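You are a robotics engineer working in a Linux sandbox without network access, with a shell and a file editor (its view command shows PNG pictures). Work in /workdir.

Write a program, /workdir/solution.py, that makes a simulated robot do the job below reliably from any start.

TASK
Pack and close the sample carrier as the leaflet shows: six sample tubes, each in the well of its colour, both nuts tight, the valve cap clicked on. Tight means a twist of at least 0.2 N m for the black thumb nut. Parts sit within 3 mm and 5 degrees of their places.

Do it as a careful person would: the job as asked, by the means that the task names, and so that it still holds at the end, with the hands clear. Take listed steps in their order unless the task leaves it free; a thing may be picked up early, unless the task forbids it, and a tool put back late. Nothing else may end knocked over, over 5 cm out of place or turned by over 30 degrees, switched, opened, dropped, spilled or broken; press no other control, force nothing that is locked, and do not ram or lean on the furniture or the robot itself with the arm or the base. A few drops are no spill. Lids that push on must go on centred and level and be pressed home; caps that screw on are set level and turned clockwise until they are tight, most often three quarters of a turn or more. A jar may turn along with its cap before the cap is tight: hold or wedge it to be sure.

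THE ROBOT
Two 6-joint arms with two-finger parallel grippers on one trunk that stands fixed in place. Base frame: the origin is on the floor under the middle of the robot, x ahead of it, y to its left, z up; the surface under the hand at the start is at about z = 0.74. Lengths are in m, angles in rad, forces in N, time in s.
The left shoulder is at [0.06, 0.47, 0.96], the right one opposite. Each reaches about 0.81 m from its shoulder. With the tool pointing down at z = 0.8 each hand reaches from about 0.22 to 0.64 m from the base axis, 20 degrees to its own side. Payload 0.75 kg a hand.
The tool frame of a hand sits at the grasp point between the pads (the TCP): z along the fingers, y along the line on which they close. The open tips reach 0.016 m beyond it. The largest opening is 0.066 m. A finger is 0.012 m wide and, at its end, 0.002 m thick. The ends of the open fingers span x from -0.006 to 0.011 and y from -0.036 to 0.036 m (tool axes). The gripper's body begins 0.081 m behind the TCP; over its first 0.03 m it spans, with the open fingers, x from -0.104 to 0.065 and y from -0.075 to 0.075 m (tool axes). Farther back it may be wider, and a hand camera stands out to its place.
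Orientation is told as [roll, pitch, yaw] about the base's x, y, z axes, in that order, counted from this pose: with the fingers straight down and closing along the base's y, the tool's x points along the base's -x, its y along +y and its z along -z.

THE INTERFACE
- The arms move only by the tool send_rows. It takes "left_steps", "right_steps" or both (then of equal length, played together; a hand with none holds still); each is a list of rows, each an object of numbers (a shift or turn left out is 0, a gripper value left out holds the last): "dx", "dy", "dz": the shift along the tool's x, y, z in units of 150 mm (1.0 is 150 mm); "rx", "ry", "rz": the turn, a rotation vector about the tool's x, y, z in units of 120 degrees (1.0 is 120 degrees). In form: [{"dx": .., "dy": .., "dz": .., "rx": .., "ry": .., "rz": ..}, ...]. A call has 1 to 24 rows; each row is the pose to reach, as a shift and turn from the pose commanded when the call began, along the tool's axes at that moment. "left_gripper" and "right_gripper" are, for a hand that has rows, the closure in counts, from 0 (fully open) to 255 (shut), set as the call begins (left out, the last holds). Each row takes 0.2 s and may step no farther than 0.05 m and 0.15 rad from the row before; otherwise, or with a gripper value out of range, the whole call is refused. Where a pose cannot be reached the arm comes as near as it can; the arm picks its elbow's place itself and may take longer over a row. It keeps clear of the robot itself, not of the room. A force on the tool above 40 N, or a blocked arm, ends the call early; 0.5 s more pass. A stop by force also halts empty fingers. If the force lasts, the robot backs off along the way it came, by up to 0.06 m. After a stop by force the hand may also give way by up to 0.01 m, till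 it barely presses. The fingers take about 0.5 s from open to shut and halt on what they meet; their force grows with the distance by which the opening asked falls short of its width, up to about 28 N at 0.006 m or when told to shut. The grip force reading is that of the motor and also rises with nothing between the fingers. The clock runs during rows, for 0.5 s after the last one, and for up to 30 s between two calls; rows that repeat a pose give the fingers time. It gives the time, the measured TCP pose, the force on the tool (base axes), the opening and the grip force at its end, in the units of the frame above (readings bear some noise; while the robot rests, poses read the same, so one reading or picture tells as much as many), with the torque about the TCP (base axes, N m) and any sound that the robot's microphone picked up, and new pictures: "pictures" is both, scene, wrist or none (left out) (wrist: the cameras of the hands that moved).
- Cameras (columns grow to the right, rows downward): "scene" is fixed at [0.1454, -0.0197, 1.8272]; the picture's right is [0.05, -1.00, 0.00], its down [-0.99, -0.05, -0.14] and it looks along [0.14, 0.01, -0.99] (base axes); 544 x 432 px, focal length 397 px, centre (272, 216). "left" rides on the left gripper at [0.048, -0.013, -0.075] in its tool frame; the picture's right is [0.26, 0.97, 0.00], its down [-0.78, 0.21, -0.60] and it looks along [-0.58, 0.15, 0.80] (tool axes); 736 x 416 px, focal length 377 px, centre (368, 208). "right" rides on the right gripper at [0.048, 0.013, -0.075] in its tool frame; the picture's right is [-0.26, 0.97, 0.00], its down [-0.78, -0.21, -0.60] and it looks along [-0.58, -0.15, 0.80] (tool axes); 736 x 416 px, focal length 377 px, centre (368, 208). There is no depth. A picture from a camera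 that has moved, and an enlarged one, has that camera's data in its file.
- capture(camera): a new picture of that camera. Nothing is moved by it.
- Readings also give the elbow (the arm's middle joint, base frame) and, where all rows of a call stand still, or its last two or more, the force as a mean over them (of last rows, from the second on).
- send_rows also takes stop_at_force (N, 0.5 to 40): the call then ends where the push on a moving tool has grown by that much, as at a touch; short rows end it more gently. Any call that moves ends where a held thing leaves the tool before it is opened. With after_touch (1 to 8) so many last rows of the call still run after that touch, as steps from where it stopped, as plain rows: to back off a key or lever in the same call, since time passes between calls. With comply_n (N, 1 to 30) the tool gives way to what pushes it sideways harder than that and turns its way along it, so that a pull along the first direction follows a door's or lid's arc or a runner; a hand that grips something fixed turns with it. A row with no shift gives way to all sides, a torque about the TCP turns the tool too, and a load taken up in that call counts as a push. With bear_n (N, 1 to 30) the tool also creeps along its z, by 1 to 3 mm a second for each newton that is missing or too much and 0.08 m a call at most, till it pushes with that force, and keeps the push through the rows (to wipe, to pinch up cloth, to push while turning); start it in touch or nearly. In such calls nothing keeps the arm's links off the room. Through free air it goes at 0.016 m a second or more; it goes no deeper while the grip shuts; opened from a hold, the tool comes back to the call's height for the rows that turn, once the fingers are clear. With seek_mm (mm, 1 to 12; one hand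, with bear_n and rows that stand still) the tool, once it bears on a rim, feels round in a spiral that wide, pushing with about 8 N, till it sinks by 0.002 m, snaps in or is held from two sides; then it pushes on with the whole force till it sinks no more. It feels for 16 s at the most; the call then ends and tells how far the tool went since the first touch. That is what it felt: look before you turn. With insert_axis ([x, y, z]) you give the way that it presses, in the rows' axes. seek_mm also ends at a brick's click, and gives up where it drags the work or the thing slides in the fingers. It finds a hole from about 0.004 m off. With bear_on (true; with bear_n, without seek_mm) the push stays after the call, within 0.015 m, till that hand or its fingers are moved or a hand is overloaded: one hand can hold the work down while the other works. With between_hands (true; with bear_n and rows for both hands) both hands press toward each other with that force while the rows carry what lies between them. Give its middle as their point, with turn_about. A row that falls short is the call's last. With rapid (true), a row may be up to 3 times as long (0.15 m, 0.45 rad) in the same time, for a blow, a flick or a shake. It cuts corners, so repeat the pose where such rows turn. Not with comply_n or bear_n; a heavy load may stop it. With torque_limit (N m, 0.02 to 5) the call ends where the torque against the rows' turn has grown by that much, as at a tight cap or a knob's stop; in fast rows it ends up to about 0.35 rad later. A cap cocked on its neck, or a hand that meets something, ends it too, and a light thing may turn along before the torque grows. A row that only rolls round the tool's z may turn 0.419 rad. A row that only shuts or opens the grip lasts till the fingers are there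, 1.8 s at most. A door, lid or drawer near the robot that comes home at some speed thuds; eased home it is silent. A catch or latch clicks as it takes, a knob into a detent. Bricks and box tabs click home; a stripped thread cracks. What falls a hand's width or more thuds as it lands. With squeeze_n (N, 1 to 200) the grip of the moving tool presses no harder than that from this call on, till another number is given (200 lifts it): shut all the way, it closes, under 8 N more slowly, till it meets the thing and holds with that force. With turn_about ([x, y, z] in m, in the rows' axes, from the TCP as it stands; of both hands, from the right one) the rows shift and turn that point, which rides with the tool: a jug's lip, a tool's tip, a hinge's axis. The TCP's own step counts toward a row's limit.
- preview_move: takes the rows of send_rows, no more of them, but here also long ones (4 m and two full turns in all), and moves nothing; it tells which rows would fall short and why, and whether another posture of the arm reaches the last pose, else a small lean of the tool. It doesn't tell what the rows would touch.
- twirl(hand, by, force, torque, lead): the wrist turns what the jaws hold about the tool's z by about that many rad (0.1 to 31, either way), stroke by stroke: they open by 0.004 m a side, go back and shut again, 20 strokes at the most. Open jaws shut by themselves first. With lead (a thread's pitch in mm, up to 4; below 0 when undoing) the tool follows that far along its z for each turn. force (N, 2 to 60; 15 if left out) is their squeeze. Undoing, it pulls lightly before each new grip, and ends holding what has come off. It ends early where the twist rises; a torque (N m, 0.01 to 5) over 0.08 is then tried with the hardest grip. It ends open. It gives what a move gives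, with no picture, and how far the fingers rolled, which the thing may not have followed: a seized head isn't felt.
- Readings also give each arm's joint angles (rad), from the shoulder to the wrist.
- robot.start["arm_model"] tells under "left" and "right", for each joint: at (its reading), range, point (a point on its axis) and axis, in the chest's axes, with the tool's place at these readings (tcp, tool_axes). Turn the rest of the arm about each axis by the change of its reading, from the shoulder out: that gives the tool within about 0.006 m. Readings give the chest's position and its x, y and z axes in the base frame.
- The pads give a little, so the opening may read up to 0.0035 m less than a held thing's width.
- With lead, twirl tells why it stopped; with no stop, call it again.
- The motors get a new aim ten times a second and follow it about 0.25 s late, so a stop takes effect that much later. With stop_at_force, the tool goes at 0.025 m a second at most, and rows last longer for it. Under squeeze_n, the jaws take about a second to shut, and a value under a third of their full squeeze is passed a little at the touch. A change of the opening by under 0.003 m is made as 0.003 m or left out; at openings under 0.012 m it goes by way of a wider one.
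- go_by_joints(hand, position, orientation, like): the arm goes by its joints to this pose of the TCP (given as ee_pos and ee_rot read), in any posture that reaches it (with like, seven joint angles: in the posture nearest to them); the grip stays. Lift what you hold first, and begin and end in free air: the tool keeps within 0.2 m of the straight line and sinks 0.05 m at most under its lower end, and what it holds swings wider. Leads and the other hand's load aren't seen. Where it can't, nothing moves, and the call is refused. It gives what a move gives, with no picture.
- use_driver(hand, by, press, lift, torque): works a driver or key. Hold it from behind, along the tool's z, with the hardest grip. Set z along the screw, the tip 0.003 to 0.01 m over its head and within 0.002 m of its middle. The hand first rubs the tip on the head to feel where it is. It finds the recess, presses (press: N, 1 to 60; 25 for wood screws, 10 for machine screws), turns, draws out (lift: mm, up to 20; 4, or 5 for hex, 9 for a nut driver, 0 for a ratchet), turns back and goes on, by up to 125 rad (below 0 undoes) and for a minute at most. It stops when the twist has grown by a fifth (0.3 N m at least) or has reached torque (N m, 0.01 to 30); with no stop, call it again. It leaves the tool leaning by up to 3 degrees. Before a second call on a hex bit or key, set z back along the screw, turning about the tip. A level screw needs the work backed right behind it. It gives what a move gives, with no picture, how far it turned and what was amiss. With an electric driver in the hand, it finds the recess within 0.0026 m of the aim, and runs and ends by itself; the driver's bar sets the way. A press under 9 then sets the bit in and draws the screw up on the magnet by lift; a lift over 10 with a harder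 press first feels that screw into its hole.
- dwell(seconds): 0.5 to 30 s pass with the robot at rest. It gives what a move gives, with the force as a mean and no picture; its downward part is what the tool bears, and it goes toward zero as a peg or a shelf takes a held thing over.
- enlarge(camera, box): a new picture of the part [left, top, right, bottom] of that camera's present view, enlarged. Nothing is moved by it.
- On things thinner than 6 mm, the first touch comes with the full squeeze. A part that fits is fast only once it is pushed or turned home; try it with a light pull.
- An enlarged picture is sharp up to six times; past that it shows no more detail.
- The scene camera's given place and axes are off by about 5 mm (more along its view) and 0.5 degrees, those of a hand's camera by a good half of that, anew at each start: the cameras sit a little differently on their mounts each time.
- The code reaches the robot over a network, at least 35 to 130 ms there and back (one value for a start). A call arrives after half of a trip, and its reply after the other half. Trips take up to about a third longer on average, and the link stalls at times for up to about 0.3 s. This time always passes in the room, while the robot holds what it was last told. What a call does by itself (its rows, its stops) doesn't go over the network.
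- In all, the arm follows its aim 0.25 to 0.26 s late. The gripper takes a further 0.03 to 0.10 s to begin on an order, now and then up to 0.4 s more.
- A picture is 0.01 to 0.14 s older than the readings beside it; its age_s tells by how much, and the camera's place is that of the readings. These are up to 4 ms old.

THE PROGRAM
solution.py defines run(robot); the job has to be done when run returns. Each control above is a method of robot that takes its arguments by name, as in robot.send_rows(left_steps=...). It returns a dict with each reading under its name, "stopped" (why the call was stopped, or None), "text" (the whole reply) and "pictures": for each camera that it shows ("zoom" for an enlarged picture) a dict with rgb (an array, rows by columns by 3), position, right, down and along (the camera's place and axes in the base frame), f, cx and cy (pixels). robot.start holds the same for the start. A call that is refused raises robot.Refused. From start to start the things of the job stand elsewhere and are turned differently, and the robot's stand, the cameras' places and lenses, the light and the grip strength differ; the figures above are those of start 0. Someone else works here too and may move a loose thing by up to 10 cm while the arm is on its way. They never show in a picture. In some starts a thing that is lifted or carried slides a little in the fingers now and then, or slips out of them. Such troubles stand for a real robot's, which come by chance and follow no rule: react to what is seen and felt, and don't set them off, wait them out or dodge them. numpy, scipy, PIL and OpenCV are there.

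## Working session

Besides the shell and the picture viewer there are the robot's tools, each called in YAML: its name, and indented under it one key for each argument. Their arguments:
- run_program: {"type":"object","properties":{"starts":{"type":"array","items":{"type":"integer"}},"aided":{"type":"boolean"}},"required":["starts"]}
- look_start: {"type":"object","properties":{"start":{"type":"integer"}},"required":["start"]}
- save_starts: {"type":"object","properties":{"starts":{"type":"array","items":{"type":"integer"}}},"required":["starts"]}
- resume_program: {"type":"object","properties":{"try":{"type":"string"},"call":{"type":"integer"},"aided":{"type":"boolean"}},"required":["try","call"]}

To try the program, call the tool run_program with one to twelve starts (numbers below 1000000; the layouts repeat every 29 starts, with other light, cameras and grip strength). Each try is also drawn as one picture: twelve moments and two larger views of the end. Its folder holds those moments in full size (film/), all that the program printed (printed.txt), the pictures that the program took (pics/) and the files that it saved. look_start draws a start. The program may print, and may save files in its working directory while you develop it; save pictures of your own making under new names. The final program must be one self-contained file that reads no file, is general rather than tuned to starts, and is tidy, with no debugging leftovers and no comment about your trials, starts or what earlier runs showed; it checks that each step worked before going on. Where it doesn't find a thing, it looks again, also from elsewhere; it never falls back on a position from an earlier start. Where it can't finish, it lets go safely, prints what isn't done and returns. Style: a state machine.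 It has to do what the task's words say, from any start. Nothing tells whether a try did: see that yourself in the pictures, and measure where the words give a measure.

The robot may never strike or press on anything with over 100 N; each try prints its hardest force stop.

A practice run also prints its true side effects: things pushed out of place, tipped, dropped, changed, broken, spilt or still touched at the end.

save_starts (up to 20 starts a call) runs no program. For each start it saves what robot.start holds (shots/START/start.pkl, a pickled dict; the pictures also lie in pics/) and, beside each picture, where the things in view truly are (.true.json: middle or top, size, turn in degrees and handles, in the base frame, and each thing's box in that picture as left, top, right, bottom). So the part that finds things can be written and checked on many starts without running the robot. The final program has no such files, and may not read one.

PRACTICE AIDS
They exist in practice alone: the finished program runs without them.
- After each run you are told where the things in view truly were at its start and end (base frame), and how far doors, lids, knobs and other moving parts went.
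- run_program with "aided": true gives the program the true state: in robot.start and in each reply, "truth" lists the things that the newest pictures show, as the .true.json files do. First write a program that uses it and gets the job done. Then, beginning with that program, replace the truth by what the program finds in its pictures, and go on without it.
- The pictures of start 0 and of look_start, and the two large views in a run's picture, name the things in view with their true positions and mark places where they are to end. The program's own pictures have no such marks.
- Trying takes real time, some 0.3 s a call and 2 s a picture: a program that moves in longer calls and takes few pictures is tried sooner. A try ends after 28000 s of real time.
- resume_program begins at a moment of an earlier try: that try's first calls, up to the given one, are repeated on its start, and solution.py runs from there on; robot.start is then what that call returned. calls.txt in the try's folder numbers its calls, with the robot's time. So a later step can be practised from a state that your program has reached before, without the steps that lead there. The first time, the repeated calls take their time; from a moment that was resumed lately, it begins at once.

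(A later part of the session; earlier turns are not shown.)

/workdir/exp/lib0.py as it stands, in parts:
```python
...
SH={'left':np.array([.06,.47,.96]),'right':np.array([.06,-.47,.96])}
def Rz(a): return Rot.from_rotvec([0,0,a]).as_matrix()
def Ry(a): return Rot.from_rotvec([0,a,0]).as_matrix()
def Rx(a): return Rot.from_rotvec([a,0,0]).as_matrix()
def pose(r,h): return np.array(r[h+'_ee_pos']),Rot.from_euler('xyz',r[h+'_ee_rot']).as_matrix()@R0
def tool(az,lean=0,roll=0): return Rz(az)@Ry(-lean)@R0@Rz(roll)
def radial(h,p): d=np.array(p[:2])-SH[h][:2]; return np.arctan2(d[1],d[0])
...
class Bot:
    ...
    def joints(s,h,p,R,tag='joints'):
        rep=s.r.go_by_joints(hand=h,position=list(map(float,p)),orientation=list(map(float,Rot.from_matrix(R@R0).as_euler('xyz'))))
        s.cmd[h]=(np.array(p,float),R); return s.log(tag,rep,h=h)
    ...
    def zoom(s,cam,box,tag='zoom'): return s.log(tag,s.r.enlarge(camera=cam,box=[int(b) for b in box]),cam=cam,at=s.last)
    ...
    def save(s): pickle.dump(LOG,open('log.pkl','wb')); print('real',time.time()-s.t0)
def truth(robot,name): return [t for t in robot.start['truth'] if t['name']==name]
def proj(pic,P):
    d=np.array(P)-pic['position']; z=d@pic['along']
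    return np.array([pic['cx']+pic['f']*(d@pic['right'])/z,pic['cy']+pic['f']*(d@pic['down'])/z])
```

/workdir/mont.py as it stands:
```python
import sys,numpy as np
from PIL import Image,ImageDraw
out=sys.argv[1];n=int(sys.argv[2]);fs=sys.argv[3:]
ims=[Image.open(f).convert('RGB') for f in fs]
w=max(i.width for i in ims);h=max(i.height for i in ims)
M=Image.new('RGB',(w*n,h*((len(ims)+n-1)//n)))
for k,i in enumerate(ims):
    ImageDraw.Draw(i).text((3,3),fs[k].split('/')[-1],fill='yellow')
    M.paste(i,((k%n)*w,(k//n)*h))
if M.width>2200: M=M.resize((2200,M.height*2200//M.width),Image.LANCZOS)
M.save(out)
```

```bash
cd /workdir; d=$(ls -d runs/* | tail -1); ls $d; cat $d/printed.txt; python3 mont.py v/a.png 3 $(ls $d/pics/*.png | tail -n +4)
```

```text
calls.txt
film
film.png
log.pkl
pics
printed.txt
solution.py
<class 'list'>
time_s: 1.5
left_ee_pos: [0.4365, 0.2013, 0.8945]
left_ee_rot: [-0.002, 0.009, -0.613]
left_wrist_force: [1.2, 0.0, 1.7]
left_ft_torque: [0.03, 0.03, 0.06]
left_finger_gap: 0.066
left_gripper_force: 0.0
left_joint angles: [0.62, 0.454, 0.0, 1.491, 0.002, 1.208, 0.003]
left_elbow: [0.2111, 0.3628, 1.2029]
right_ee_pos: [0.3384, -0.0964, 0.9736]
right_ee_rot: [-0.014, 0.014, 0.009]
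right_wrist_force: [0.8, 1.9, 0.8]
right_ft_torque: [-0.02, 0.05, -0.01]
right_finger_gap: 0.066
right_gripper_force: 0.0
right_joint angles: [0.929, 0.403, 0.0, 1.3, 0.003, 1.457, 0.92]
right_elbow: [0.1629, -0.3321, 1.2128]
chest position: [-0.0001, 0.0002, 0.9599]
chest axes: [[1.0, 0.0, 0.0], [0.0, 1.0, 0.0], [0.0, 0.0, 1.0]] (array([-1.5,  0.3, -3.5]), array([0.2 , 0.49, 0.32]))
time_s: 2.3
left_ee_pos: [0.4364, 0.2012, 0.8941]
left_ee_rot: [-0.003, 0.009, -0.614]
left_wrist_force: [0.1, -1.2, 3.3]
left_mean force: [0.74, -0.86, 1.93]
left_ft_torque: [0.07, 0.07, 0.06]
left_finger_gap: 0.066
left_gripper_force: 0.0
left_joint angles: [0.62, 0.454, 0.0, 1.491, 0.003, 1.206, 0.003]
left_elbow: [0.2111, 0.3628, 1.2029]
right_ee_pos: [0.3384, -0.0965, 0.9736]
right_ee_rot: [-0.014, 0.014, 0.009]
right_wrist_force: [1.2, 1.2, 0.3]
right_mean force: [0.98, 1.26, 0.77]
right_ft_torque: [-0.04, 0.03, 0.03]
right_finger_gap: 0.066
right_gripper_force: 0.1
right_joint angles: [0.929, 0.403, 0.0, 1.3, 0.003, 1.457, 0.92]
right_elbow: [0.1629, -0.3321, 1.2128]
left joints allow a turn about the tool's z of: [2.967, -2.967]
chest position: [-0.0001, 0.0002, 0.9599]
chest axes: [[1.0, 0.0, 0.0], [0.0, 1.0, 0.0], [0.0, 0.0, 1.0]] (array([-1.6,  0.2, -3.9]), array([0.16, 0.52, 0.26]))
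0 2 [-2.2  0.5 -6.1] [0.32 0.75 0.03] [0.62, 0.459, 0.0, 1.491, 0.003, 1.206, 0.0] [-2.6, 1.4, 1.0] 3.1
0 4 [-1.9  1.1 -8.5] [0.51 1.11 0.03] [0.618, 0.464, 0.0, 1.489, 0.003, 1.21, -0.003] [-5.2, 3.9, -0.2] 3.9
0 6 [-0.4  0.  -8.9] [0.51 1.11 0.03] [0.618, 0.471, 0.0, 1.48, 0.003, 1.211, -0.003] [-6.4, 4.3, -0.6] 4.6
0 8 [ 1.9  0.7 -8.2] [0.44 1.02 0.03] [0.614, 0.475, 0.0, 1.471, 0.003, 1.216, -0.007] [-6.0, 3.3, 0.4] 5.4
0 10 [ 3.2  0.4 -8.3] [ 0.49  0.99 -0.03] [0.613, 0.478, 0.0, 1.466, 0.003, 1.218, -0.007] [-7.0, 3.9, -0.1] 6.2
0 12 [ 5.6  0.5 -8. ] [ 0.56  1.08 -0.03] [0.609, 0.485, 0.0, 1.452, 0.003, 1.225, -0.01] [-6.5, 4.0, -0.9] 6.9
0 10 [ 6.   0.3 -7.9] [ 0.49  0.99 -0.03] [0.609, 0.487, 0.0, 1.452, 0.003, 1.225, -0.01] [-0.6, -0.3, 0.7] 7.7
0 8 [ 6.1  0.  -8.4] [ 0.46  0.94 -0.03] [0.609, 0.487, 0.0, 1.454, 0.003, 1.222, -0.01] [2.6, -1.6, 0.9] 8.5
0 6 [  4.6   1.2 -10.7] [ 0.58  1.21 -0.08] [0.609, 0.487, 0.0, 1.461, 0.003, 1.216, -0.01] [4.2, -2.0, 0.2] 9.3
0 4 [  2.6   2.5 -13.4] [ 0.86  1.5  -0.03] [0.609, 0.485, 0.0, 1.471, 0.003, 1.213, -0.01] [6.1, -3.6, -0.5] 10.0
0 2 [  0.9   3.7 -14.7] [0.91 1.67 0.03] [0.609, 0.483, 0.0, 1.482, 0.002, 1.211, -0.01] [6.9, -4.1, -2.0] 10.8
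0 0 [ -1.5   3.6 -15.3] [1.   1.61 0.03] [0.613, 0.478, 0.0, 1.491, 0.002, 1.206, -0.007] [7.1, -3.5, -1.6] 11.6
0 -2 [ -3.    3.8 -15.3] [1.   1.61 0.03] [0.614, 0.473, 0.0, 1.499, 0.002, 1.203, -0.005] [7.5, -3.9, -0.8] 12.3
0 -4 [ -5.7   3.8 -15.5] [1.   1.61 0.03] [0.618, 0.468, 0.0, 1.51, 0.002, 1.199, -0.002] [6.4, -4.4, -1.1] 13.1
0 -6 [ -6.6   3.8 -14.6] [1.   1.61 0.14] [0.62, 0.464, 0.0, 1.513, 0.002, 1.199, 0.0] [7.0, -4.2, -1.0] 13.9
0 0 [ -6.    3.  -13.3] [0.93 1.51 0.14] [0.62, 0.464, 0.0, 1.508, 0.002, 1.203, 0.002] [-3.4, 2.0, -0.4] 14.7
1 2 [ -5.3   2.4 -12.4] [0.87 1.42 0.14] [0.62, 0.464, 0.0, 1.504, 0.002, 1.203, 0.002] [-0.8, -0.3, -1.0] 15.4
1 4 [ -4.4   3.1 -12.3] [0.77 1.28 0.03] [0.618, 0.464, 0.0, 1.504, 0.002, 1.201, -0.002] [5.1, -3.4, 0.0] 16.2
1 6 [ -4.2   4.5 -13.2] [ 0.84  1.37 -0.08] [0.614, 0.464, 0.0, 1.508, 0.002, 1.199, -0.005] [4.9, -4.6, 0.0] 17.0
1 8 [ -4.4   6.3 -14.4] [ 0.94  1.51 -0.08] [0.611, 0.464, 0.0, 1.513, 0.002, 1.197, -0.01] [5.8, -4.6, -1.1] 17.8
1 10 [ -4.6   8.3 -14.9] [ 1.    1.61 -0.08] [0.609, 0.461, 0.0, 1.52, 0.002, 1.196, -0.012] [5.6, -4.6, -1.2] 18.5
1 12 [ -4.6  10.3 -15. ] [ 0.96  1.64 -0.08] [0.606, 0.457, 0.0, 1.525, 0.002, 1.192, -0.016] [5.9, -5.7, -1.5] 19.3
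1 10 [ -4.6  10.4 -14.9] [ 1.    1.61 -0.08] [0.604, 0.457, 0.0, 1.527, 0.002, 1.192, -0.016] [2.1, -1.8, -1.9] 20.1
1 8 [ -5.   10.7 -14.7] [ 1.07  1.7  -0.08] [0.604, 0.457, 0.0, 1.527, 0.002, 1.194, -0.016] [-1.3, 1.4, -2.0] 20.8
1 6 [ -4.4  10.3 -13.6] [ 1.    1.61 -0.03] [0.604, 0.456, 0.0, 1.522, 0.002, 1.197, -0.016] [-2.7, 2.0, -1.5] 21.6
1 4 [ -3.9   9.7 -12.9] [0.94 1.51 0.03] [0.606, 0.456, 0.0, 1.52, 0.002, 1.197, -0.014] [-3.3, 1.9, -1.2] 22.4
1 2 [ -3.7   7.3 -11. ] [0.77 1.28 0.03] [0.609, 0.456, 0.0, 1.513, 0.002, 1.199, -0.01] [-4.0, 3.3, -1.6] 23.1
1 0 [-3.8  5.7 -9.7] [0.7  1.19 0.03] [0.613, 0.456, 0.0, 1.508, 0.002, 1.203, -0.007] [-5.2, 3.9, -0.3] 23.9
1 -2 [-2.9  3.4 -8.3] [0.6  1.05 0.03] [0.616, 0.457, 0.0, 1.501, 0.002, 1.204, -0.003] [-5.3, 4.1, -0.5] 24.7
1 -4 [-3.3  1.1 -8.6] [0.6  1.05 0.03] [0.62, 0.463, 0.0, 1.496, 0.002, 1.206, 0.0] [-6.2, 3.6, 0.3] 25.5
1 -6 [-2.7 -0.7 -8.1] [0.6  1.05 0.03] [0.621, 0.466, 0.0, 1.487, 0.002, 1.211, 0.003] [-5.3, 4.8, -0.8] 26.2
1 0 [-3.1 -0.2 -9.4] [0.6  1.05 0.03] [0.621, 0.466, 0.0, 1.491, 0.002, 1.206, 0.003] [3.1, -4.0, 0.8] 27.0
2 2 [-3.5  0.2 -9.5] [0.67 1.14 0.03] [0.621, 0.466, 0.0, 1.492, 0.002, 1.208, 0.003] [1.8, -1.2, -1.5] 27.8
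2 4 [-4.   0.7 -9.4] [0.84 1.37 0.03] [0.621, 0.466, 0.0, 1.492, 0.002, 1.213, 0.003] [0.1, -1.0, -1.2] 28.5
2 6 [-4.6  1.1 -9.4] [0.94 1.51 0.03] [0.621, 0.466, 0.0, 1.492, 0.002, 1.216, 0.003] [1.9, -1.7, -1.0] 29.3
2 8 [-5.9  2.  -9.3] [1.17 1.84 0.03] [0.621, 0.466, 0.0, 1.491, 0.002, 1.223, 0.003] [0.2, 0.5, -2.0] 30.1
2 10 [-6.5  2.5 -8.8] [1.33 2.08 0.15] [0.621, 0.466, 0.0, 1.491, 0.002, 1.229, 0.003] [0.6, -0.5, -2.5] 30.9
2 12 [-6.9  3.  -8. ] [1.4  2.17 0.15] [0.621, 0.464, 0.0, 1.489, 0.002, 1.234, 0.003] [-1.1, 0.1, -3.8] 31.6
2 10 [-6.   2.4 -7.7] [1.3  2.03 0.15] [0.621, 0.464, 0.0, 1.487, 0.002, 1.232, 0.003] [2.0, -2.0, -2.2] 32.4
2 8 [-5.4  1.8 -7.4] [1.1  1.75 0.15] [0.621, 0.464, 0.0, 1.487, 0.002, 1.229, 0.003] [0.4, -0.7, -1.2] 33.2
2 6 [-4.4  1.3 -7.4] [0.93 1.51 0.14] [0.621, 0.464, 0.0, 1.487, 0.002, 1.222, 0.003] [1.9, -1.6, -0.4] 34.0
2 4 [-3.6  0.8 -7.2] [0.77 1.28 0.14] [0.621, 0.464, 0.0, 1.487, 0.002, 1.216, 0.003] [2.1, -2.1, -0.6] 34.7
2 2 [-2.7  0.2 -7.5] [0.6  1.05 0.14] [0.621, 0.464, 0.0, 1.487, 0.002, 1.211, 0.003] [2.8, -2.5, 0.6] 35.5
2 0 [-2.3  0.  -8.1] [0.47 0.86 0.14] [0.621, 0.464, 0.0, 1.491, 0.002, 1.206, 0.002] [3.0, -2.4, 1.8] 36.3
2 -2 [-1.9 -0.2 -8.3] [0.42 0.69 0.14] [0.621, 0.464, 0.0, 1.491, 0.002, 1.203, 0.002] [1.7, -1.1, 1.6] 37.0
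2 -4 [ -2.5  -0.1 -10. ] [0.42 0.69 0.14] [0.621, 0.464, 0.0, 1.497, 0.002, 1.196, 0.002] [2.5, -2.0, 1.0] 37.8
2 -6 [ -1.7  -0.6 -10.3] [0.21 0.49 0.14] [0.621, 0.464, 0.0, 1.497, 0.002, 1.19, 0.002] [1.5, -0.3, 1.8] 38.6
2 0 [ -3.6   0.9 -10.4] [0.6  1.05 0.14] [0.621, 0.464, 0.0, 1.497, 0.002, 1.203, 0.002] [-1.1, 0.6, 0.0] 39.4
0.1 (array([-2. , -0.3, -3.3]), array([0.21, 0.49, 0.14]))
0.08 (array([-2.1, -0.3, -2.8]), array([0.21, 0.49, 0.03]))
0.06 (array([-2.4, -0.3, -3. ]), array([0.21, 0.49, 0.03]))
0.04 (array([-2.8,  0. , -2.7]), array([0.21, 0.49, 0.03]))
(array([-3.1,  0.4, -4.2]), array([0.31, 0.63, 0.03]))
64 0.049 0.0 46.0
128 0.0329 0.1 47.0
160 0.0251 0.0 48.0
192 0.0161 0.2 48.8
220 0.0099 0.2 49.8
255 0.0 24.1 50.7
0 0.066 0.1 52.0
0.06 0 0 (array([ -8. ,   4.8, -19.2]), array([ 1.56,  2.19, -0.09]))
0.06 0 0.8 (array([ -6.9,   3.5, -17. ]), array([ 1.27,  2.03, -0.63]))
0.06 0 1.6 (array([ -6.4,   3.3, -16. ]), array([ 1.12,  1.87, -0.43]))
0.06 0 -0.8 (array([ -5.6,   4. , -14.6]), array([1.41, 1.73, 0.39]))
0.06 0 -1.6 (array([ -5.5,   3.7, -14.3]), array([1.35, 1.78, 0.2 ]))
0.12 0 0 (array([ -4. ,   2.4, -10. ]), array([ 0.94,  1.3 , -0.49]))
0.12 0.3 0 (array([ -1.4,   1.9, -10.8]), array([ 1.12,  1.38, -0.23]))
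0.1 -0.3 0 (array([-3.6,  1.3, -9.4]), array([0.66, 0.93, 0.03]))
0.1 -0.6 0 (array([-18.1,  11.5, -11.3]), array([ -7.17, -10.09,   0.03]))
0.2 -0.6 0 (array([ -65.4,   45.3, -108. ]), array([ -7.51, -10.55,   0.03]))
0.2 0 0 (array([ -59.3,   44.2, -158. ]), array([ -7.19, -10.42,   0.16]))
real 87.82663941383362
```

View /workdir/v/a.png

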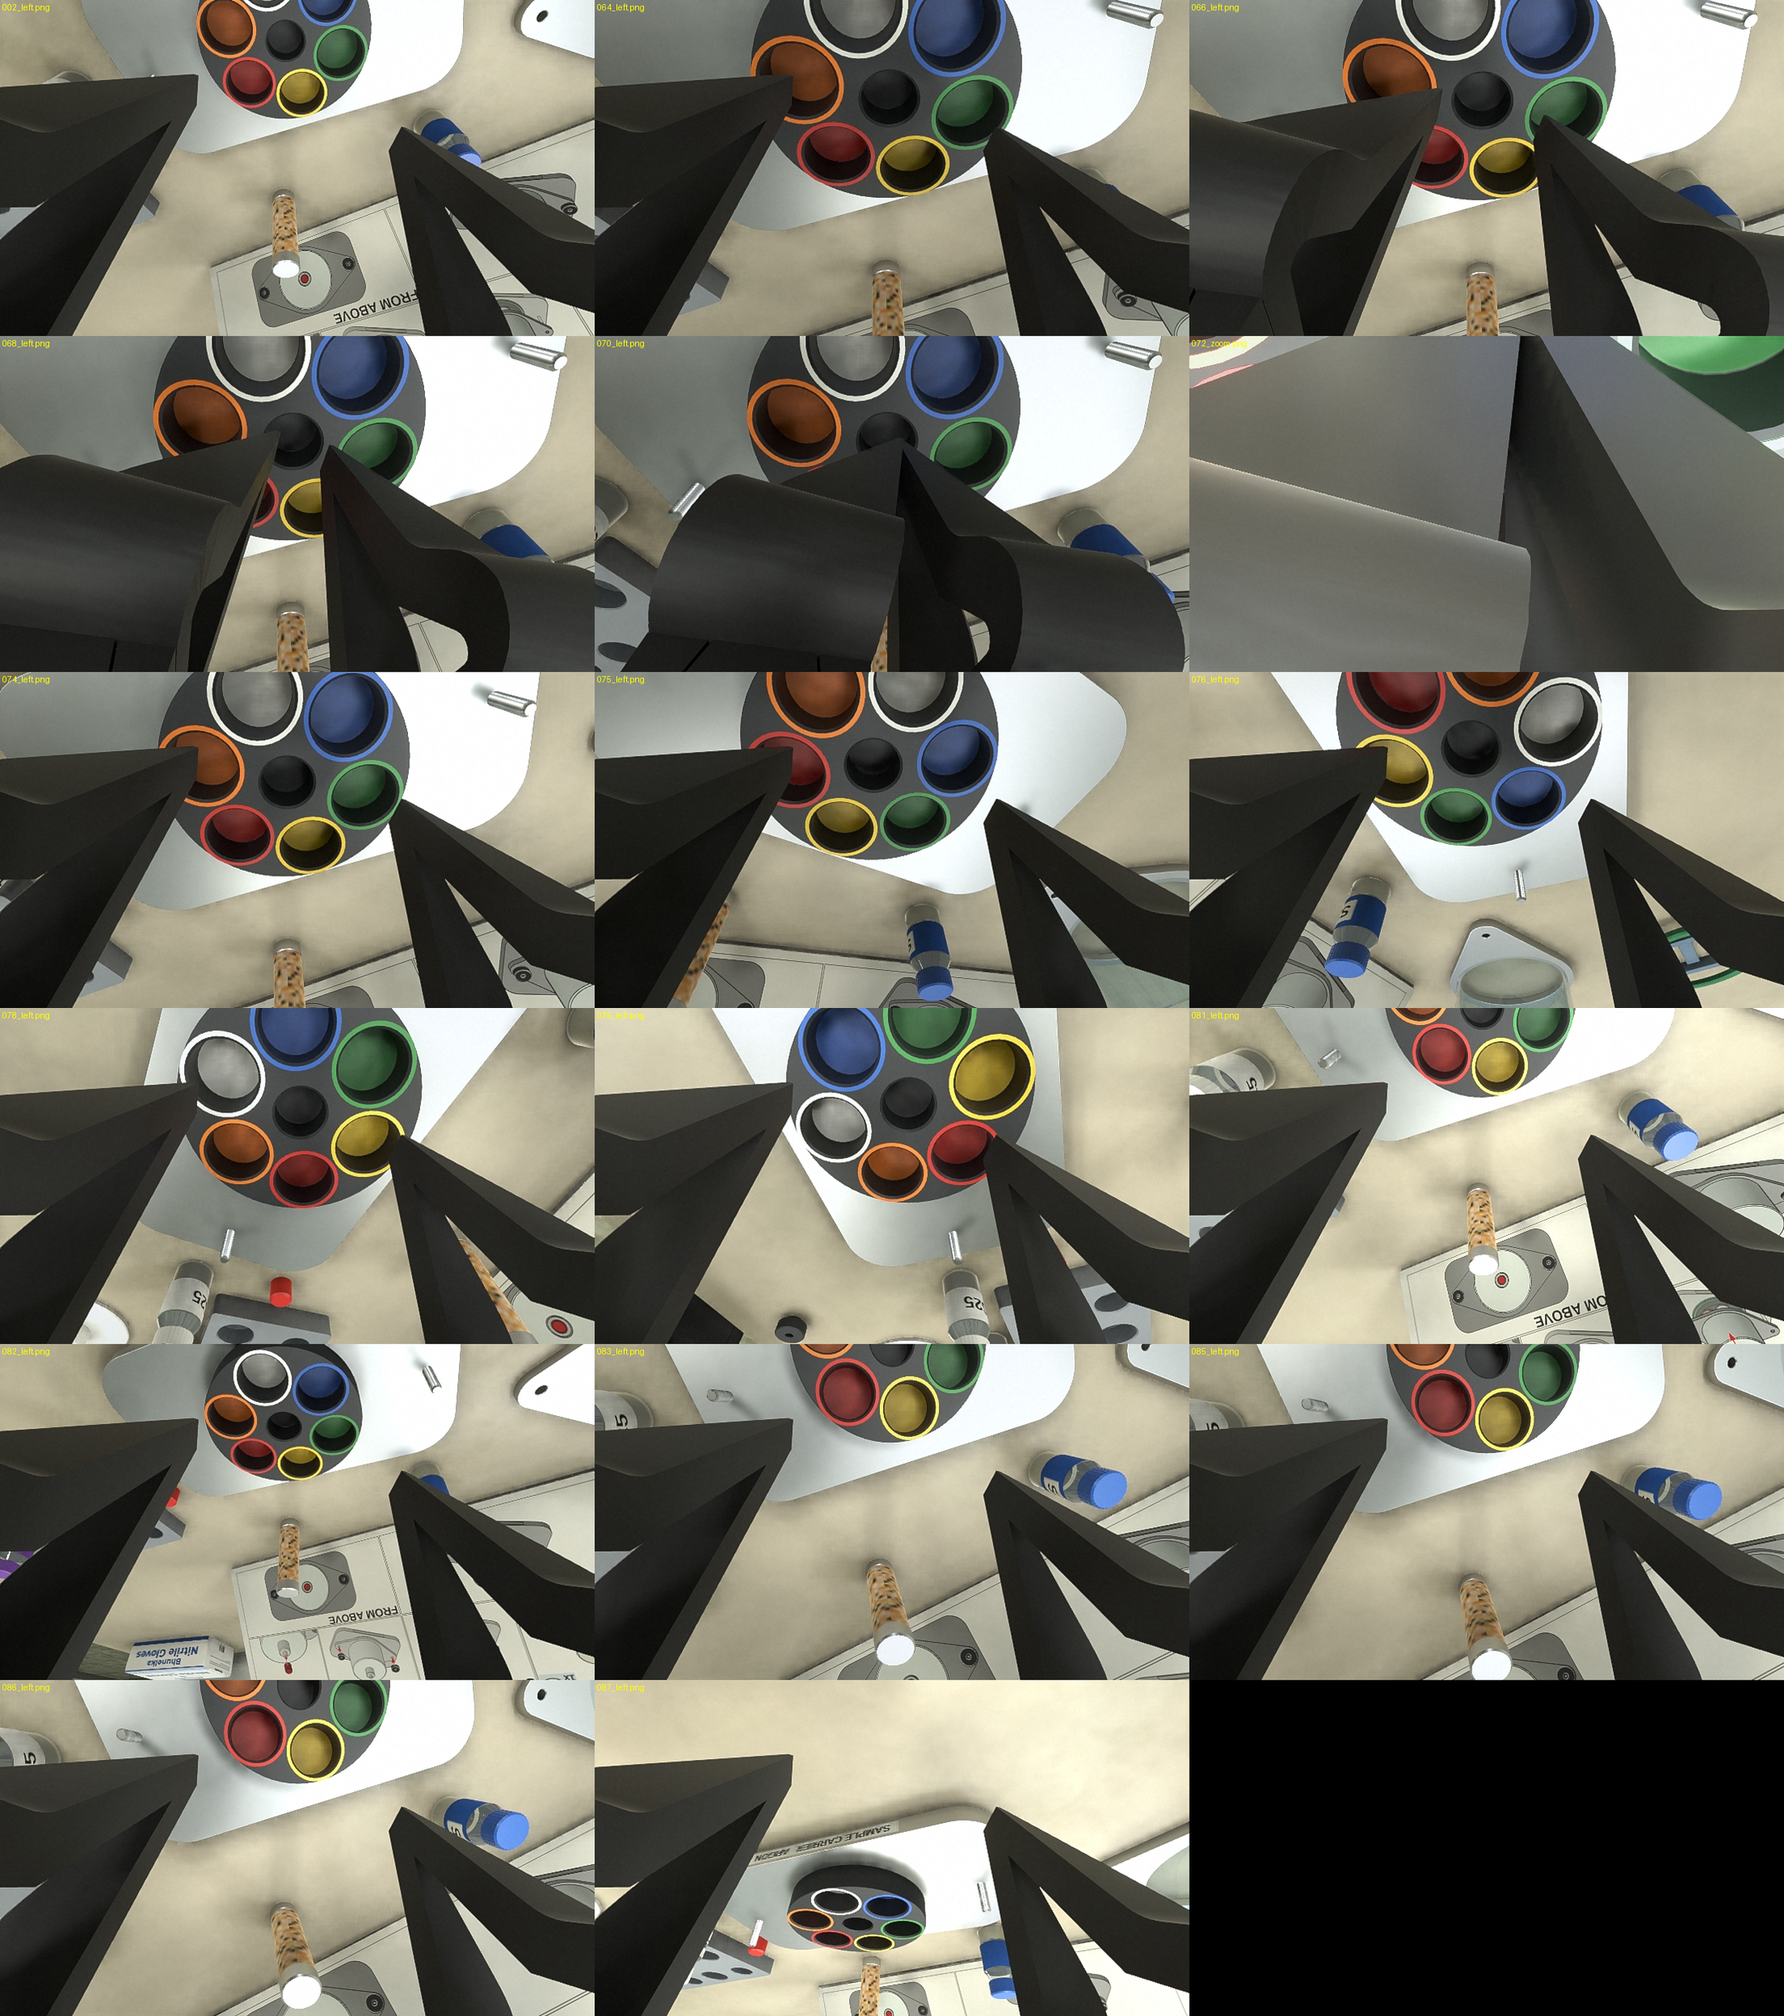

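View /workdir/runs/005_start2/film.png

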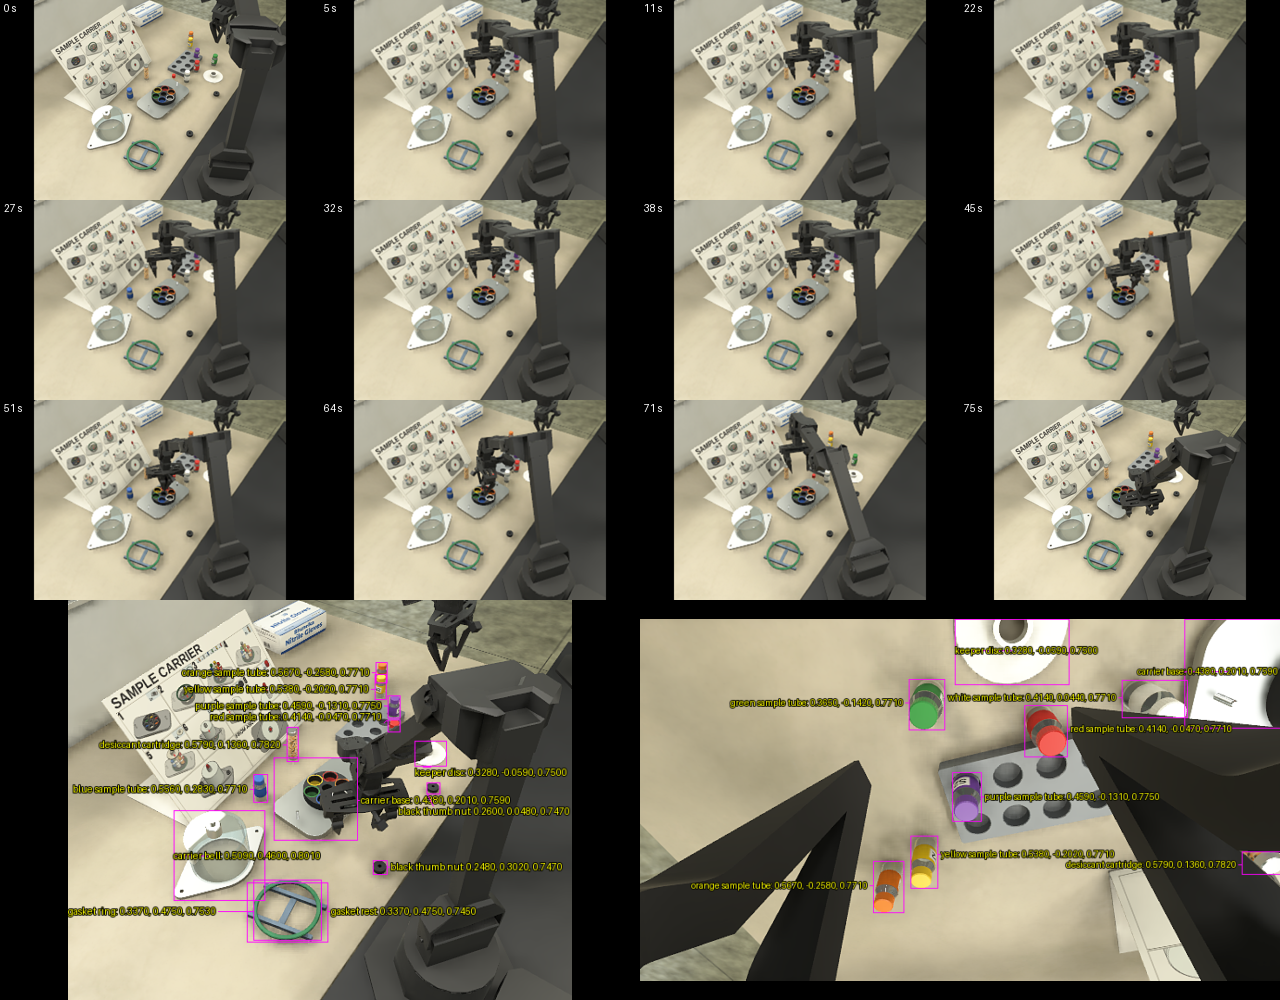

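```bash
cd /workdir; cat >> exp/lib0.py <<'E'
UP=np.hypot(.3,.05955); OFF=np.arctan2(.05955,.3); FORE=.3; HAND=.1997
SG={'right':np.ones(6),'left':np.array([-1,1,1,-1,1,-1.])}
LIM=np.array([[-3.054,3.054],[-1.815,1.2217],[.035,3.106],[-3.054,3.054],[-1.83,2.199],[-3.054,3.054]])
def fk(h,q):
    A=Rz(q[0])@Ry(q[1]); B=A@Ry(q[2]); R=B@Rz(q[3])@Ry(q[4])@Rz(q[5])
    return SH[h]+A@[.05955,0,.3]+B[:,2]*FORE+R[:,2]*HAND,R
def ik(h,p,R):
    w=p-R[:,2]*HAND-SH[h]; d=np.linalg.norm(w); r=np.hypot(w[0],w[1])
    c=(d*d-UP**2-FORE**2)/(2*UP*FORE)
    if c>1: return None
    e=np.arccos(c); a=np.arctan2(r,w[2])-np.arctan2(FORE*np.sin(e),UP+FORE*c)
    q=[np.arctan2(w[1],w[0]),a-OFF,e+OFF]
    M=(Rz(q[0])@Ry(q[1]+q[2])).T@R
    return np.array(q+[np.arctan2(M[1,2],M[0,2]),np.arccos(np.clip(M[2,2],-1,1)),np.arctan2(M[2,1],-M[2,0])])
def ok(h,p,R):
    q=ik(h,p,R)
    return q is not None and (q>LIM[:,0]+.05).all() and (q<LIM[:,1]-.05).all() and q[2]>.5 and abs(q[3])<1.4 and q[4]>.25
def qread(r,h): return np.array(r[h+'_joint angles'])[[0,1,3,4,5,6]]*SG[h]
CAM={'left':(np.array([.048,-.013,-.075]),np.array([-.58,.15,.8])),'right':(np.array([.048,.013,-.075]),np.array([-.58,-.15,.8]))}
E
cat > exp/e2.py <<'E'
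def camview(b,h):
    p,R=pose(b.last,h); s=b.r.start; p0,Ra=pose(s,h); c=s['pictures'][h]; M=R@Ra.T
    return dict(position=p+M@(c['position']-p0),right=M@c['right'],down=M@c['down'],along=M@c['along'],f=c['f'],cx=c['cx'],cy=c['cy'])
def run(robot):
    b=Bot(robot); rng=np.random.default_rng(1)
    t=truth(robot,'carrier base')[0]; B=np.array(t['centre'][:2]+[.775])
    park={h:SH[h]+[.2,0,.05] for h in SH}
    for h in SH: b.joints(h,park[h],tool(0))
    sc=robot.start['pictures']['scene']
    for n,w in [('carrier base',.15),('carrier bell',.14),('keeper disc',.07),('gasket ring',.09)]:
        c=np.array(truth(robot,n)[0]['centre']); u=proj(sc,c); s=max(46,w*sc['f']/np.linalg.norm(c-sc['position']))
        b.zoom('scene',[u[0]-s,u[1]-s*.8,u[0]+s,u[1]+s*.8],tag=n)
    for h,N in [('left',26),('right',14)]:
        k=0
        while k<N:
            # camera somewhere, base in the clear upper middle of the picture
            R=tool(radial(h,B)+rng.uniform(-1.5,1.5)*(1 if h=='left' else .6),rng.uniform(-.4,.6))@Ry(0)@Rx(rng.uniform(-.25,.25))
            d=rng.uniform(.16,.4); ray=np.array([-.048,0.013*(1 if h=='left' else -1),.11]); ray/=np.linalg.norm(ray)
            p=B-R@(CAM[h][0]+ray*d)
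            if p[2]<.86 or not ok(h,p,R) or (R@CAM[h][1])[2]>-.4: continue
            if p[0]>.55 or p[0]<.15: continue
            try: b.joints(h,p,R)
            except robot.Refused as e: print(e); continue
            v=camview(b,h); u=proj(v,B); s=min(367,377*(.075/d+.13))
            x0=np.clip(u[0]-s,0,736-2*s); y0=np.clip(u[1]-s*.565,0,416-2*s*.565)
            b.zoom(h,[x0,y0,x0+2*s,y0+2*s*.565],tag='view'); k+=1
            print(h,np.round(ik(h,p,R),3),np.round(qread(b.last,h)-ik(h,p,R),3),np.round(ik(h,*pose(b.last,h))-qread(b.last,h),4))
        b.joints(h,park[h],tool(0))
    b.save()
E
cat exp/lib0.py exp/e2.py > solution.py
```

```text
(no output)
```

run_program:
  starts: [0,1,8]
  aided: true

```text
start 0: the program ran to its end; ended at 78 s after 88 calls; force stops 0; side effects: none; picture: runs/006_start0/film.png
truly, at the start (base frame, m): carrier base middle [0.45, 0.095, 0.759], turned -89.0 degrees; gasket ring middle [0.308, 0.365, 0.753], turned -83.0 degrees; desiccant cartridge middle [0.57, -0.062, 0.782], turned 62.0 degrees; keeper disc middle [0.29, -0.192, 0.75], turned 50.0 degrees; carrier bell middle [0.505, 0.36, 0.801], turned -104.0 degrees; red sample tube middle [0.64, -0.261, 0.771], turned 172.0 degrees; yellow sample tube middle [0.452, -0.057, 0.771], turned -57.0 degrees; green sample tube middle [0.588, -0.016, 0.771], turned 6.0 degrees; blue sample tube middle [0.323, -0.033, 0.771], turned 40.0 degrees; white sample tube middle [0.589, -0.176, 0.771], turned -116.0 degrees; orange sample tube middle [0.337, 0.066, 0.771], turned -87.0 degrees; black thumb nut middle [0.268, 0.039, 0.747], turned 22.0 degrees; black thumb nut middle [0.569, 0.103, 0.747], turned 38.0 degrees; valve cap middle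 [0.306, 0.132, 0.748], turned 32.0 degrees; purple sample tube middle [0.459, -0.231, 0.775], turned -61.0 degrees; sample holder middle [0.485, -0.165, 0.749], turned -90.0 degrees
truly, at the end (base frame, m): carrier base middle [0.45, 0.095, 0.759], turned -89.0 degrees; gasket ring middle [0.308, 0.365, 0.753], turned -83.0 degrees; desiccant cartridge middle [0.57, -0.062, 0.782], turned 62.0 degrees; keeper disc middle [0.29, -0.192, 0.75], turned 50.0 degrees; carrier bell middle [0.505, 0.36, 0.801], turned -104.0 degrees; red sample tube middle [0.64, -0.261, 0.771], turned 172.0 degrees; yellow sample tube middle [0.452, -0.057, 0.771], turned -57.0 degrees; green sample tube middle [0.588, -0.016, 0.771], turned 6.0 degrees; blue sample tube middle [0.323, -0.033, 0.771], turned 40.0 degrees; white sample tube middle [0.589, -0.176, 0.771], turned -116.0 degrees; orange sample tube middle [0.337, 0.066, 0.771], turned -87.0 degrees; black thumb nut middle [0.268, 0.039, 0.747], turned 22.0 degrees; black thumb nut middle [0.569, 0.103, 0.747], turned 38.0 degrees; valve cap middle [0.306, 0.132, 0.748], turned 32.0 degrees; gasket rest middle [0.308, 0.365, 0.745], turned -83.0 degrees; purple sample tube middle [0.459, -0.231, 0.775], turned -61.0 degrees
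.016] [-0.0015 -0.0006  0.0003  0.0028 -0.0002 -0.0057]
left [-0.689  0.533  1.454 -0.064  0.995  1.37 ] [-0.004  0.008  0.017  0.001  0.002 -0.003] [-0.0008  0.0019 -0.0012  0.0001  0.0019 -0.002 ]
left [-1.008 -0.094  2.079  0.268  0.827 -0.43 ] [0.004 0.021 0.001 0.001 0.002 0.002] [ 0.0002 -0.0004  0.0004  0.0027 -0.0006 -0.0028]
left [-0.531 -0.137  2.23  -0.336  0.633  1.036] [-0.008  0.02  -0.003  0.011  0.009 -0.013] [ 0.001   0.0013 -0.0006 -0.0009 -0.0005  0.0007]
right [ 0.918  0.578  1.084  0.008  1.224 -0.663] [ 0.002  0.007  0.023 -0.005  0.003  0.009] [-0.0008 -0.0019  0.0013  0.0018 -0.003   0.0014]
right [0.917 0.55  1.332 0.214 0.873 0.049] [ 0.003  0.035 -0.006 -0.006  0.012 -0.005] [-0.0011  0.0004  0.0006  0.0004  0.0006 -0.0003]
right [ 0.845  0.811  0.921  0.212  1.14  -0.826] [ 0.003  0.006  0.028 -0.001 -0.006  0.007] [ 0.0011 -0.0002  0.0005  0.0001  0.0002  0.0022]
right [ 0.989  0.436  1.415  0.005  0.917 -0.049] [-0.005  0.037 -0.005  0.002  0.01  -0.01 ] [ 0.0009 -0.0007  0.001  -0.0011 -0.002   0.0015]
right [ 1.055  0.953  0.735 -0.136  1.144  0.749] [-0.006  0.012  0.017  0.007  0.003 -0.011] [ 0.0003 -0.0014  0.0035 -0.0012 -0.0042  0.0021]
right [ 0.915  0.696  1.056  0.169  1.099 -0.004] [ 0.003  0.037  0.002 -0.001  0.001  0.002] [ 0.0005 -0.0002  0.002  -0.0018 -0.0015  0.0019]
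right [0.93  0.783 1.071 0.168 0.901 0.117] [-0.005  0.009 -0.001 -0.004  0.01  -0.004] [-0.0003  0.0016 -0.      0.0006  0.0001  0.0012]
right [ 1.016  0.917  0.706 -0.009  1.247  0.613] [-0.002  0.006  0.027  0.004 -0.006 -0.009] [-0.0001  0.0001  0.0022 -0.0003 -0.0015  0.0002]
right [ 1.215  0.347  1.384 -0.201  1.065  0.81 ] [-0.004  0.033  0.     0.004  0.003 -0.005] [-0.0002 -0.0002  0.0016  0.0001 -0.0024  0.    ]
right [0.997 0.577 1.044 0.028 1.283 0.128] [ 0.003  0.008  0.021 -0.005 -0.002  0.005] [ 0.0001 -0.0007  0.0015 -0.0007 -0.0012  0.0007]
right [ 1.087  0.477  1.402 -0.176  0.887  0.27 ] [-0.005  0.034  0.001  0.003  0.005 -0.005] [ 0.001  -0.0003  0.0003 -0.0007 -0.0013  0.0025]
right [ 0.857  0.658  0.698  0.109  1.666 -0.485] [ 0.003  0.01   0.016 -0.004  0.001  0.005] [-0.0008 -0.0008  0.0025  0.0022 -0.0012 -0.    ]
right [ 1.118  0.753  0.997 -0.2    1.074  0.819] [-0.003  0.011 -0.004  0.006  0.012 -0.006] [-0.0002  0.0001  0.0001  0.0014 -0.001   0.0008]
right [ 0.975  0.716  1.117 -0.035  0.953 -0.328] [ 0.004  0.04   0.    -0.002  0.007  0.002] [ 0.0009 -0.0002  0.0003  0.001  -0.003   0.0015]
real 141.6451940536499

start 1: the program ran to its end; ended at 79 s after 88 calls; force stops 0; side effects: none; picture: runs/006_start1/film.png
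truly, at the start (base frame, m): carrier base middle [0.45, 0.09, 0.759], turned -90.0 degrees; gasket ring middle [0.32, 0.332, 0.753], turned -91.0 degrees; desiccant cartridge middle [0.328, 0.009, 0.782], turned -124.0 degrees; keeper disc middle [0.352, -0.314, 0.75], turned -60.0 degrees; carrier bell middle [0.499, 0.374, 0.801], turned -108.0 degrees; red sample tube middle [0.372, -0.204, 0.771], turned -45.0 degrees; yellow sample tube middle [0.592, 0.086, 0.771], turned 78.0 degrees; green sample tube middle [0.58, 0.005, 0.771], turned 167.0 degrees; blue sample tube middle [0.578, -0.057, 0.771], turned -19.0 degrees; white sample tube middle [0.652, -0.137, 0.771], turned -172.0 degrees; orange sample tube middle [0.59, -0.195, 0.771], turned 143.0 degrees; black thumb nut middle [0.304, 0.092, 0.747], turned -165.0 degrees; black thumb nut middle [0.312, 0.455, 0.747], turned -119.0 degrees; valve cap middle [0.233, 0.134, 0.748], turned -162.0 degrees; purple sample tube middle [0.459, -0.231, 0.775], turned -61.0 degrees; gasket rest middle [0.32, 0.332, 0.745], turned -91.0 degrees
truly, at the end (base frame, m): carrier base middle [0.45, 0.09, 0.759], turned -90.0 degrees; gasket ring middle [0.32, 0.332, 0.753], turned -91.0 degrees; desiccant cartridge middle [0.328, 0.009, 0.782], turned -124.0 degrees; keeper disc middle [0.352, -0.314, 0.75], turned -60.0 degrees; carrier bell middle [0.499, 0.374, 0.801], turned -108.0 degrees; red sample tube middle [0.372, -0.204, 0.771], turned -45.0 degrees; yellow sample tube middle [0.592, 0.086, 0.771], turned 78.0 degrees; green sample tube middle [0.58, 0.005, 0.771], turned 167.0 degrees; blue sample tube middle [0.578, -0.057, 0.771], turned -19.0 degrees; white sample tube middle [0.652, -0.137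, 0.771], turned -172.0 degrees; orange sample tube middle [0.59, -0.195, 0.771], turned 143.0 degrees; black thumb nut middle [0.304, 0.092, 0.747], turned -165.0 degrees; black thumb nut middle [0.312, 0.455, 0.747], turned -119.0 degrees; gasket rest middle [0.32, 0.332, 0.745], turned -91.0 degrees; purple sample tube middle [0.459, -0.231, 0.775], turned -61.0 degrees
-0.0002 -0.0004  0.0011 -0.     -0.002   0.0009]
left [-0.696  0.544  1.435 -0.063  1.003  1.369] [-0.006  0.004  0.022  0.005 -0.008 -0.008] [ 0.0008  0.0004  0.0021  0.0005 -0.0013 -0.0002]
left [-1.012 -0.083  2.067  0.267  0.827 -0.426] [ 0.005  0.022  0.001 -0.002 -0.     0.005] [ 0.0004 -0.001   0.001  -0.001   0.0004 -0.0005]
left [-0.541 -0.127  2.218 -0.334  0.633  1.032] [-0.005  0.019  0.004  0.006  0.001 -0.007] [ 0.0003 -0.      0.0011 -0.0025 -0.0015  0.002 ]
right [ 0.913  0.561  1.113  0.008  1.212 -0.663] [ 0.002  0.01   0.02  -0.003  0.006  0.009] [-0.001  -0.0008 -0.0004  0.0019 -0.0014  0.0002]
right [0.913 0.536 1.356 0.216 0.863 0.046] [ 0.002  0.036 -0.003 -0.008  0.011 -0.001] [-0.0009 -0.002   0.0027  0.001  -0.0016  0.0003]
right [ 0.84   0.792  0.958  0.214  1.124 -0.831] [ 0.003  0.006  0.026 -0.003 -0.007  0.007] [ 0.0005  0.001  -0.0018  0.0002  0.0011  0.0009]
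right [ 0.985  0.422  1.437  0.005  0.908 -0.049] [-0.002  0.035 -0.004  0.     0.008 -0.009] [-0.0003 -0.0001  0.002  -0.0014 -0.0017  0.0016]
right [ 1.052  0.928  0.783 -0.138  1.121  0.753] [-0.003  0.013  0.016  0.002  0.003 -0.003] [ 0.0006 -0.0008  0.0024  0.0001 -0.002   0.0011]
right [ 0.911  0.679  1.086  0.17   1.085 -0.007] [ 0.004  0.042 -0.007 -0.009  0.009  0.01 ] [-0.0013 -0.0004  0.0017  0.0008 -0.0033 -0.0001]
right [0.926 0.767 1.102 0.17  0.886 0.114] [-0.006  0.013 -0.006 -0.001  0.016 -0.009] [-0.0008 -0.0009  0.0006  0.0011 -0.0002 -0.0005]
right [ 1.012  0.891  0.756 -0.009  1.223  0.614] [-0.001  0.01   0.021  0.002 -0.001 -0.005] [ 0.0002  0.0026 -0.005   0.0004  0.0038  0.0012]
right [ 1.213  0.333  1.405 -0.202  1.058  0.814] [-0.003  0.03   0.003  0.005 -0.    -0.004] [-0.0008  0.0005  0.0005 -0.0001  0.      0.0013]
right [0.994 0.559 1.074 0.028 1.27  0.128] [ 0.001  0.006  0.026 -0.005 -0.003  0.01 ] [-0.0001 -0.0002  0.0008 -0.0007 -0.0023  0.0001]
right [ 1.084  0.463  1.425 -0.178  0.878  0.273] [-0.002  0.038 -0.006  0.005  0.012 -0.008] [-0.0004  0.0005  0.0002 -0.0019 -0.0008  0.0024]
right [ 0.852  0.631  0.745  0.109  1.646 -0.488] [ 0.003  0.001  0.037 -0.006 -0.016  0.003] [-0.001  -0.0005 -0.0006  0.0011 -0.0004  0.0003]
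right [ 1.115  0.735  1.03  -0.202  1.059  0.824] [-0.001  0.009  0.005  0.003  0.004 -0.009] [-0.0008  0.      0.      0.0008 -0.0017  0.0005]
right [ 0.971  0.7    1.146 -0.036  0.94  -0.328] [ 0.005  0.04  -0.001 -0.004  0.008  0.009] [-0.0002 -0.0009  0.0001 -0.0005 -0.0007 -0.0001]
real 136.86591291427612

start 8: the program ran to its end; ended at 84 s after 88 calls; force stops 0; side effects: none; picture: runs/006_start8/film.png
truly, at the start (base frame, m): carrier base middle [0.446, 0.071, 0.759], turned -88.0 degrees; gasket ring middle [0.313, 0.284, 0.753], turned -74.0 degrees; desiccant cartridge middle [0.38, -0.249, 0.782], turned 60.0 degrees; keeper disc middle [0.284, -0.182, 0.75], turned 29.0 degrees; carrier bell middle [0.494, 0.366, 0.801], turned -104.0 degrees; red sample tube middle [0.667, -0.228, 0.771], turned 50.0 degrees; yellow sample tube middle [0.653, -0.143, 0.771], turned -39.0 degrees; green sample tube middle [0.557, 0.194, 0.771], turned -172.0 degrees; blue sample tube middle [0.559, -0.335, 0.771], turned -61.0 degrees; white sample tube middle [0.585, 0.053, 0.771], turned -156.0 degrees; orange sample tube middle [0.553, -0.142, 0.771], turned 123.0 degrees; black thumb nut middle [0.331, 0.076, 0.747], turned -97.0 degrees; black thumb nut middle [0.312, 0.176, 0.747], turned -107.0 degrees; valve cap middle [0.286, 0.035, 0.748], turned -48.0 degrees; purple sample tube middle [0.459, -0.231, 0.775], turned -61.0 degrees; sample holder middle [0.485, -0.165, 0.749], turned -90.0 degrees
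truly, at the end (base frame, m): carrier base middle [0.446, 0.071, 0.759], turned -88.0 degrees; gasket ring middle [0.313, 0.284, 0.753], turned -74.0 degrees; desiccant cartridge middle [0.38, -0.249, 0.782], turned 60.0 degrees; keeper disc middle [0.284, -0.182, 0.75], turned 29.0 degrees; carrier bell middle [0.494, 0.366, 0.801], turned -104.0 degrees; red sample tube middle [0.667, -0.228, 0.771], turned 50.0 degrees; yellow sample tube middle [0.653, -0.143, 0.771], turned -39.0 degrees; green sample tube middle [0.557, 0.194, 0.771], turned -172.0 degrees; blue sample tube middle [0.559, -0.335, 0.771], turned -61.0 degrees; white sample tube middle [0.585, 0.053, 0.771], turned -156.0 degrees; orange sample tube middle [0.553, -0.142, 0.771], turned 123.0 degrees; black thumb nut middle [0.331, 0.076, 0.747], turned -97.0 degrees; black thumb nut middle [0.312, 0.176, 0.747], turned -107.0 degrees; gasket rest middle [0.313, 0.284, 0.745], turned -74.0 degrees; purple sample tube middle [0.459, -0.231, 0.775], turned -61.0 degrees
01 -0.011] [ 0.0005  0.0006  0.0008 -0.0024 -0.0016  0.0007]
left [-1.033 -0.051  2.03   0.262  0.83  -0.415] [ 0.003  0.021  0.002 -0.     0.003  0.001] [-0.0011 -0.0014  0.002   0.0002 -0.003  -0.0023]
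left [-0.579 -0.094  2.183 -0.328  0.634  1.018] [-0.006  0.021 -0.003  0.005  0.008 -0.002] [-0.0015  0.0005  0.0005  0.0023 -0.0019 -0.003 ]
left [-0.748  0.249  1.367  0.081  1.418  0.983] [ 0.004  0.008  0.017 -0.002  0.001  0.001] [ 0.0003  0.0001  0.0009 -0.0021 -0.0008 -0.0003]
right [ 0.9    0.491  1.23   0.009  1.165 -0.666] [-0.001  0.006  0.02   0.001  0.006  0.006] [-0.0004  0.0018 -0.0029  0.0025  0.0007 -0.    ]
right [0.899 0.477 1.456 0.225 0.823 0.031] [-0.     0.026  0.001 -0.002  0.006 -0.014] [-0.0005 -0.0001  0.0008  0.0007 -0.0005  0.0004]
right [ 0.824  0.715  1.099  0.222  1.061 -0.851] [ 0.003  0.008  0.022 -0.    -0.     0.003] [-0.     -0.001  -0.0013 -0.0011  0.0005  0.0008]
right [ 0.974  0.364  1.529  0.004  0.874 -0.048] [-0.005  0.034 -0.     0.005  0.002 -0.011] [-0.0004  0.0007  0.0004 -0.0003  0.0004  0.0002]
right [ 1.043  0.837  0.958 -0.145  1.039  0.77 ] [-0.005  0.008  0.021  0.004 -0.001 -0.009] [ 0.0011  0.0006 -0.0006 -0.0013  0.0001  0.0015]
right [ 0.897  0.609  1.21   0.176  1.032 -0.02 ] [ 0.004  0.037  0.001 -0.01   0.005  0.01 ] [ 0.0002  0.      0.0009  0.0005 -0.0027 -0.    ]
right [0.913 0.7   1.226 0.179 0.83  0.099] [-0.007  0.012 -0.001 -0.003  0.011 -0.006] [ 0.0008 -0.001   0.001  -0.0005 -0.0016  0.001 ]
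right [ 1.078  0.91   0.516 -0.1    1.6    0.522] [-0.003  0.01   0.02   0.004 -0.003 -0.007] [ 0.0003 -0.0005  0.0001  0.0004 -0.0018  0.001 ]
right [ 1.157  0.893  0.63  -0.279  1.534  0.361] [-0.     0.042 -0.007  0.01   0.007  0.002] [ 0.0004 -0.0002  0.0009  0.0012 -0.0006 -0.0002]
right [ 1.002  0.795  0.936 -0.01   1.138  0.617] [-0.     0.041  0.001 -0.002  0.007 -0.008] [-0.0014  0.0002 -0.      0.0002 -0.0006 -0.0001]
right [0.979 0.769 0.74  0.006 1.51  0.038] [ 0.005  0.041  0.014 -0.003  0.001  0.013] [ 0.0007 -0.0012  0.0017  0.0004 -0.0022  0.0013]
right [ 1.212  0.275  1.492 -0.21   1.032  0.833] [-0.006  0.032 -0.     0.004  0.003 -0.009] [ 0.0001  0.      0.0014 -0.0005 -0.0011  0.0005]
right [0.983 0.487 1.195 0.028 1.222 0.128] [ 0.001  0.005  0.021 -0.002  0.     0.005] [ 0.001   0.0003  0.0011  0.0013 -0.0015  0.0006]
right [0.96  0.872 0.65  0.073 1.472 0.345] [ 0.003  0.006  0.024 -0.    -0.004 -0.012] [ 0.0007 -0.0017  0.0047  0.0005 -0.0037  0.0013]
real 143.87947940826416
```

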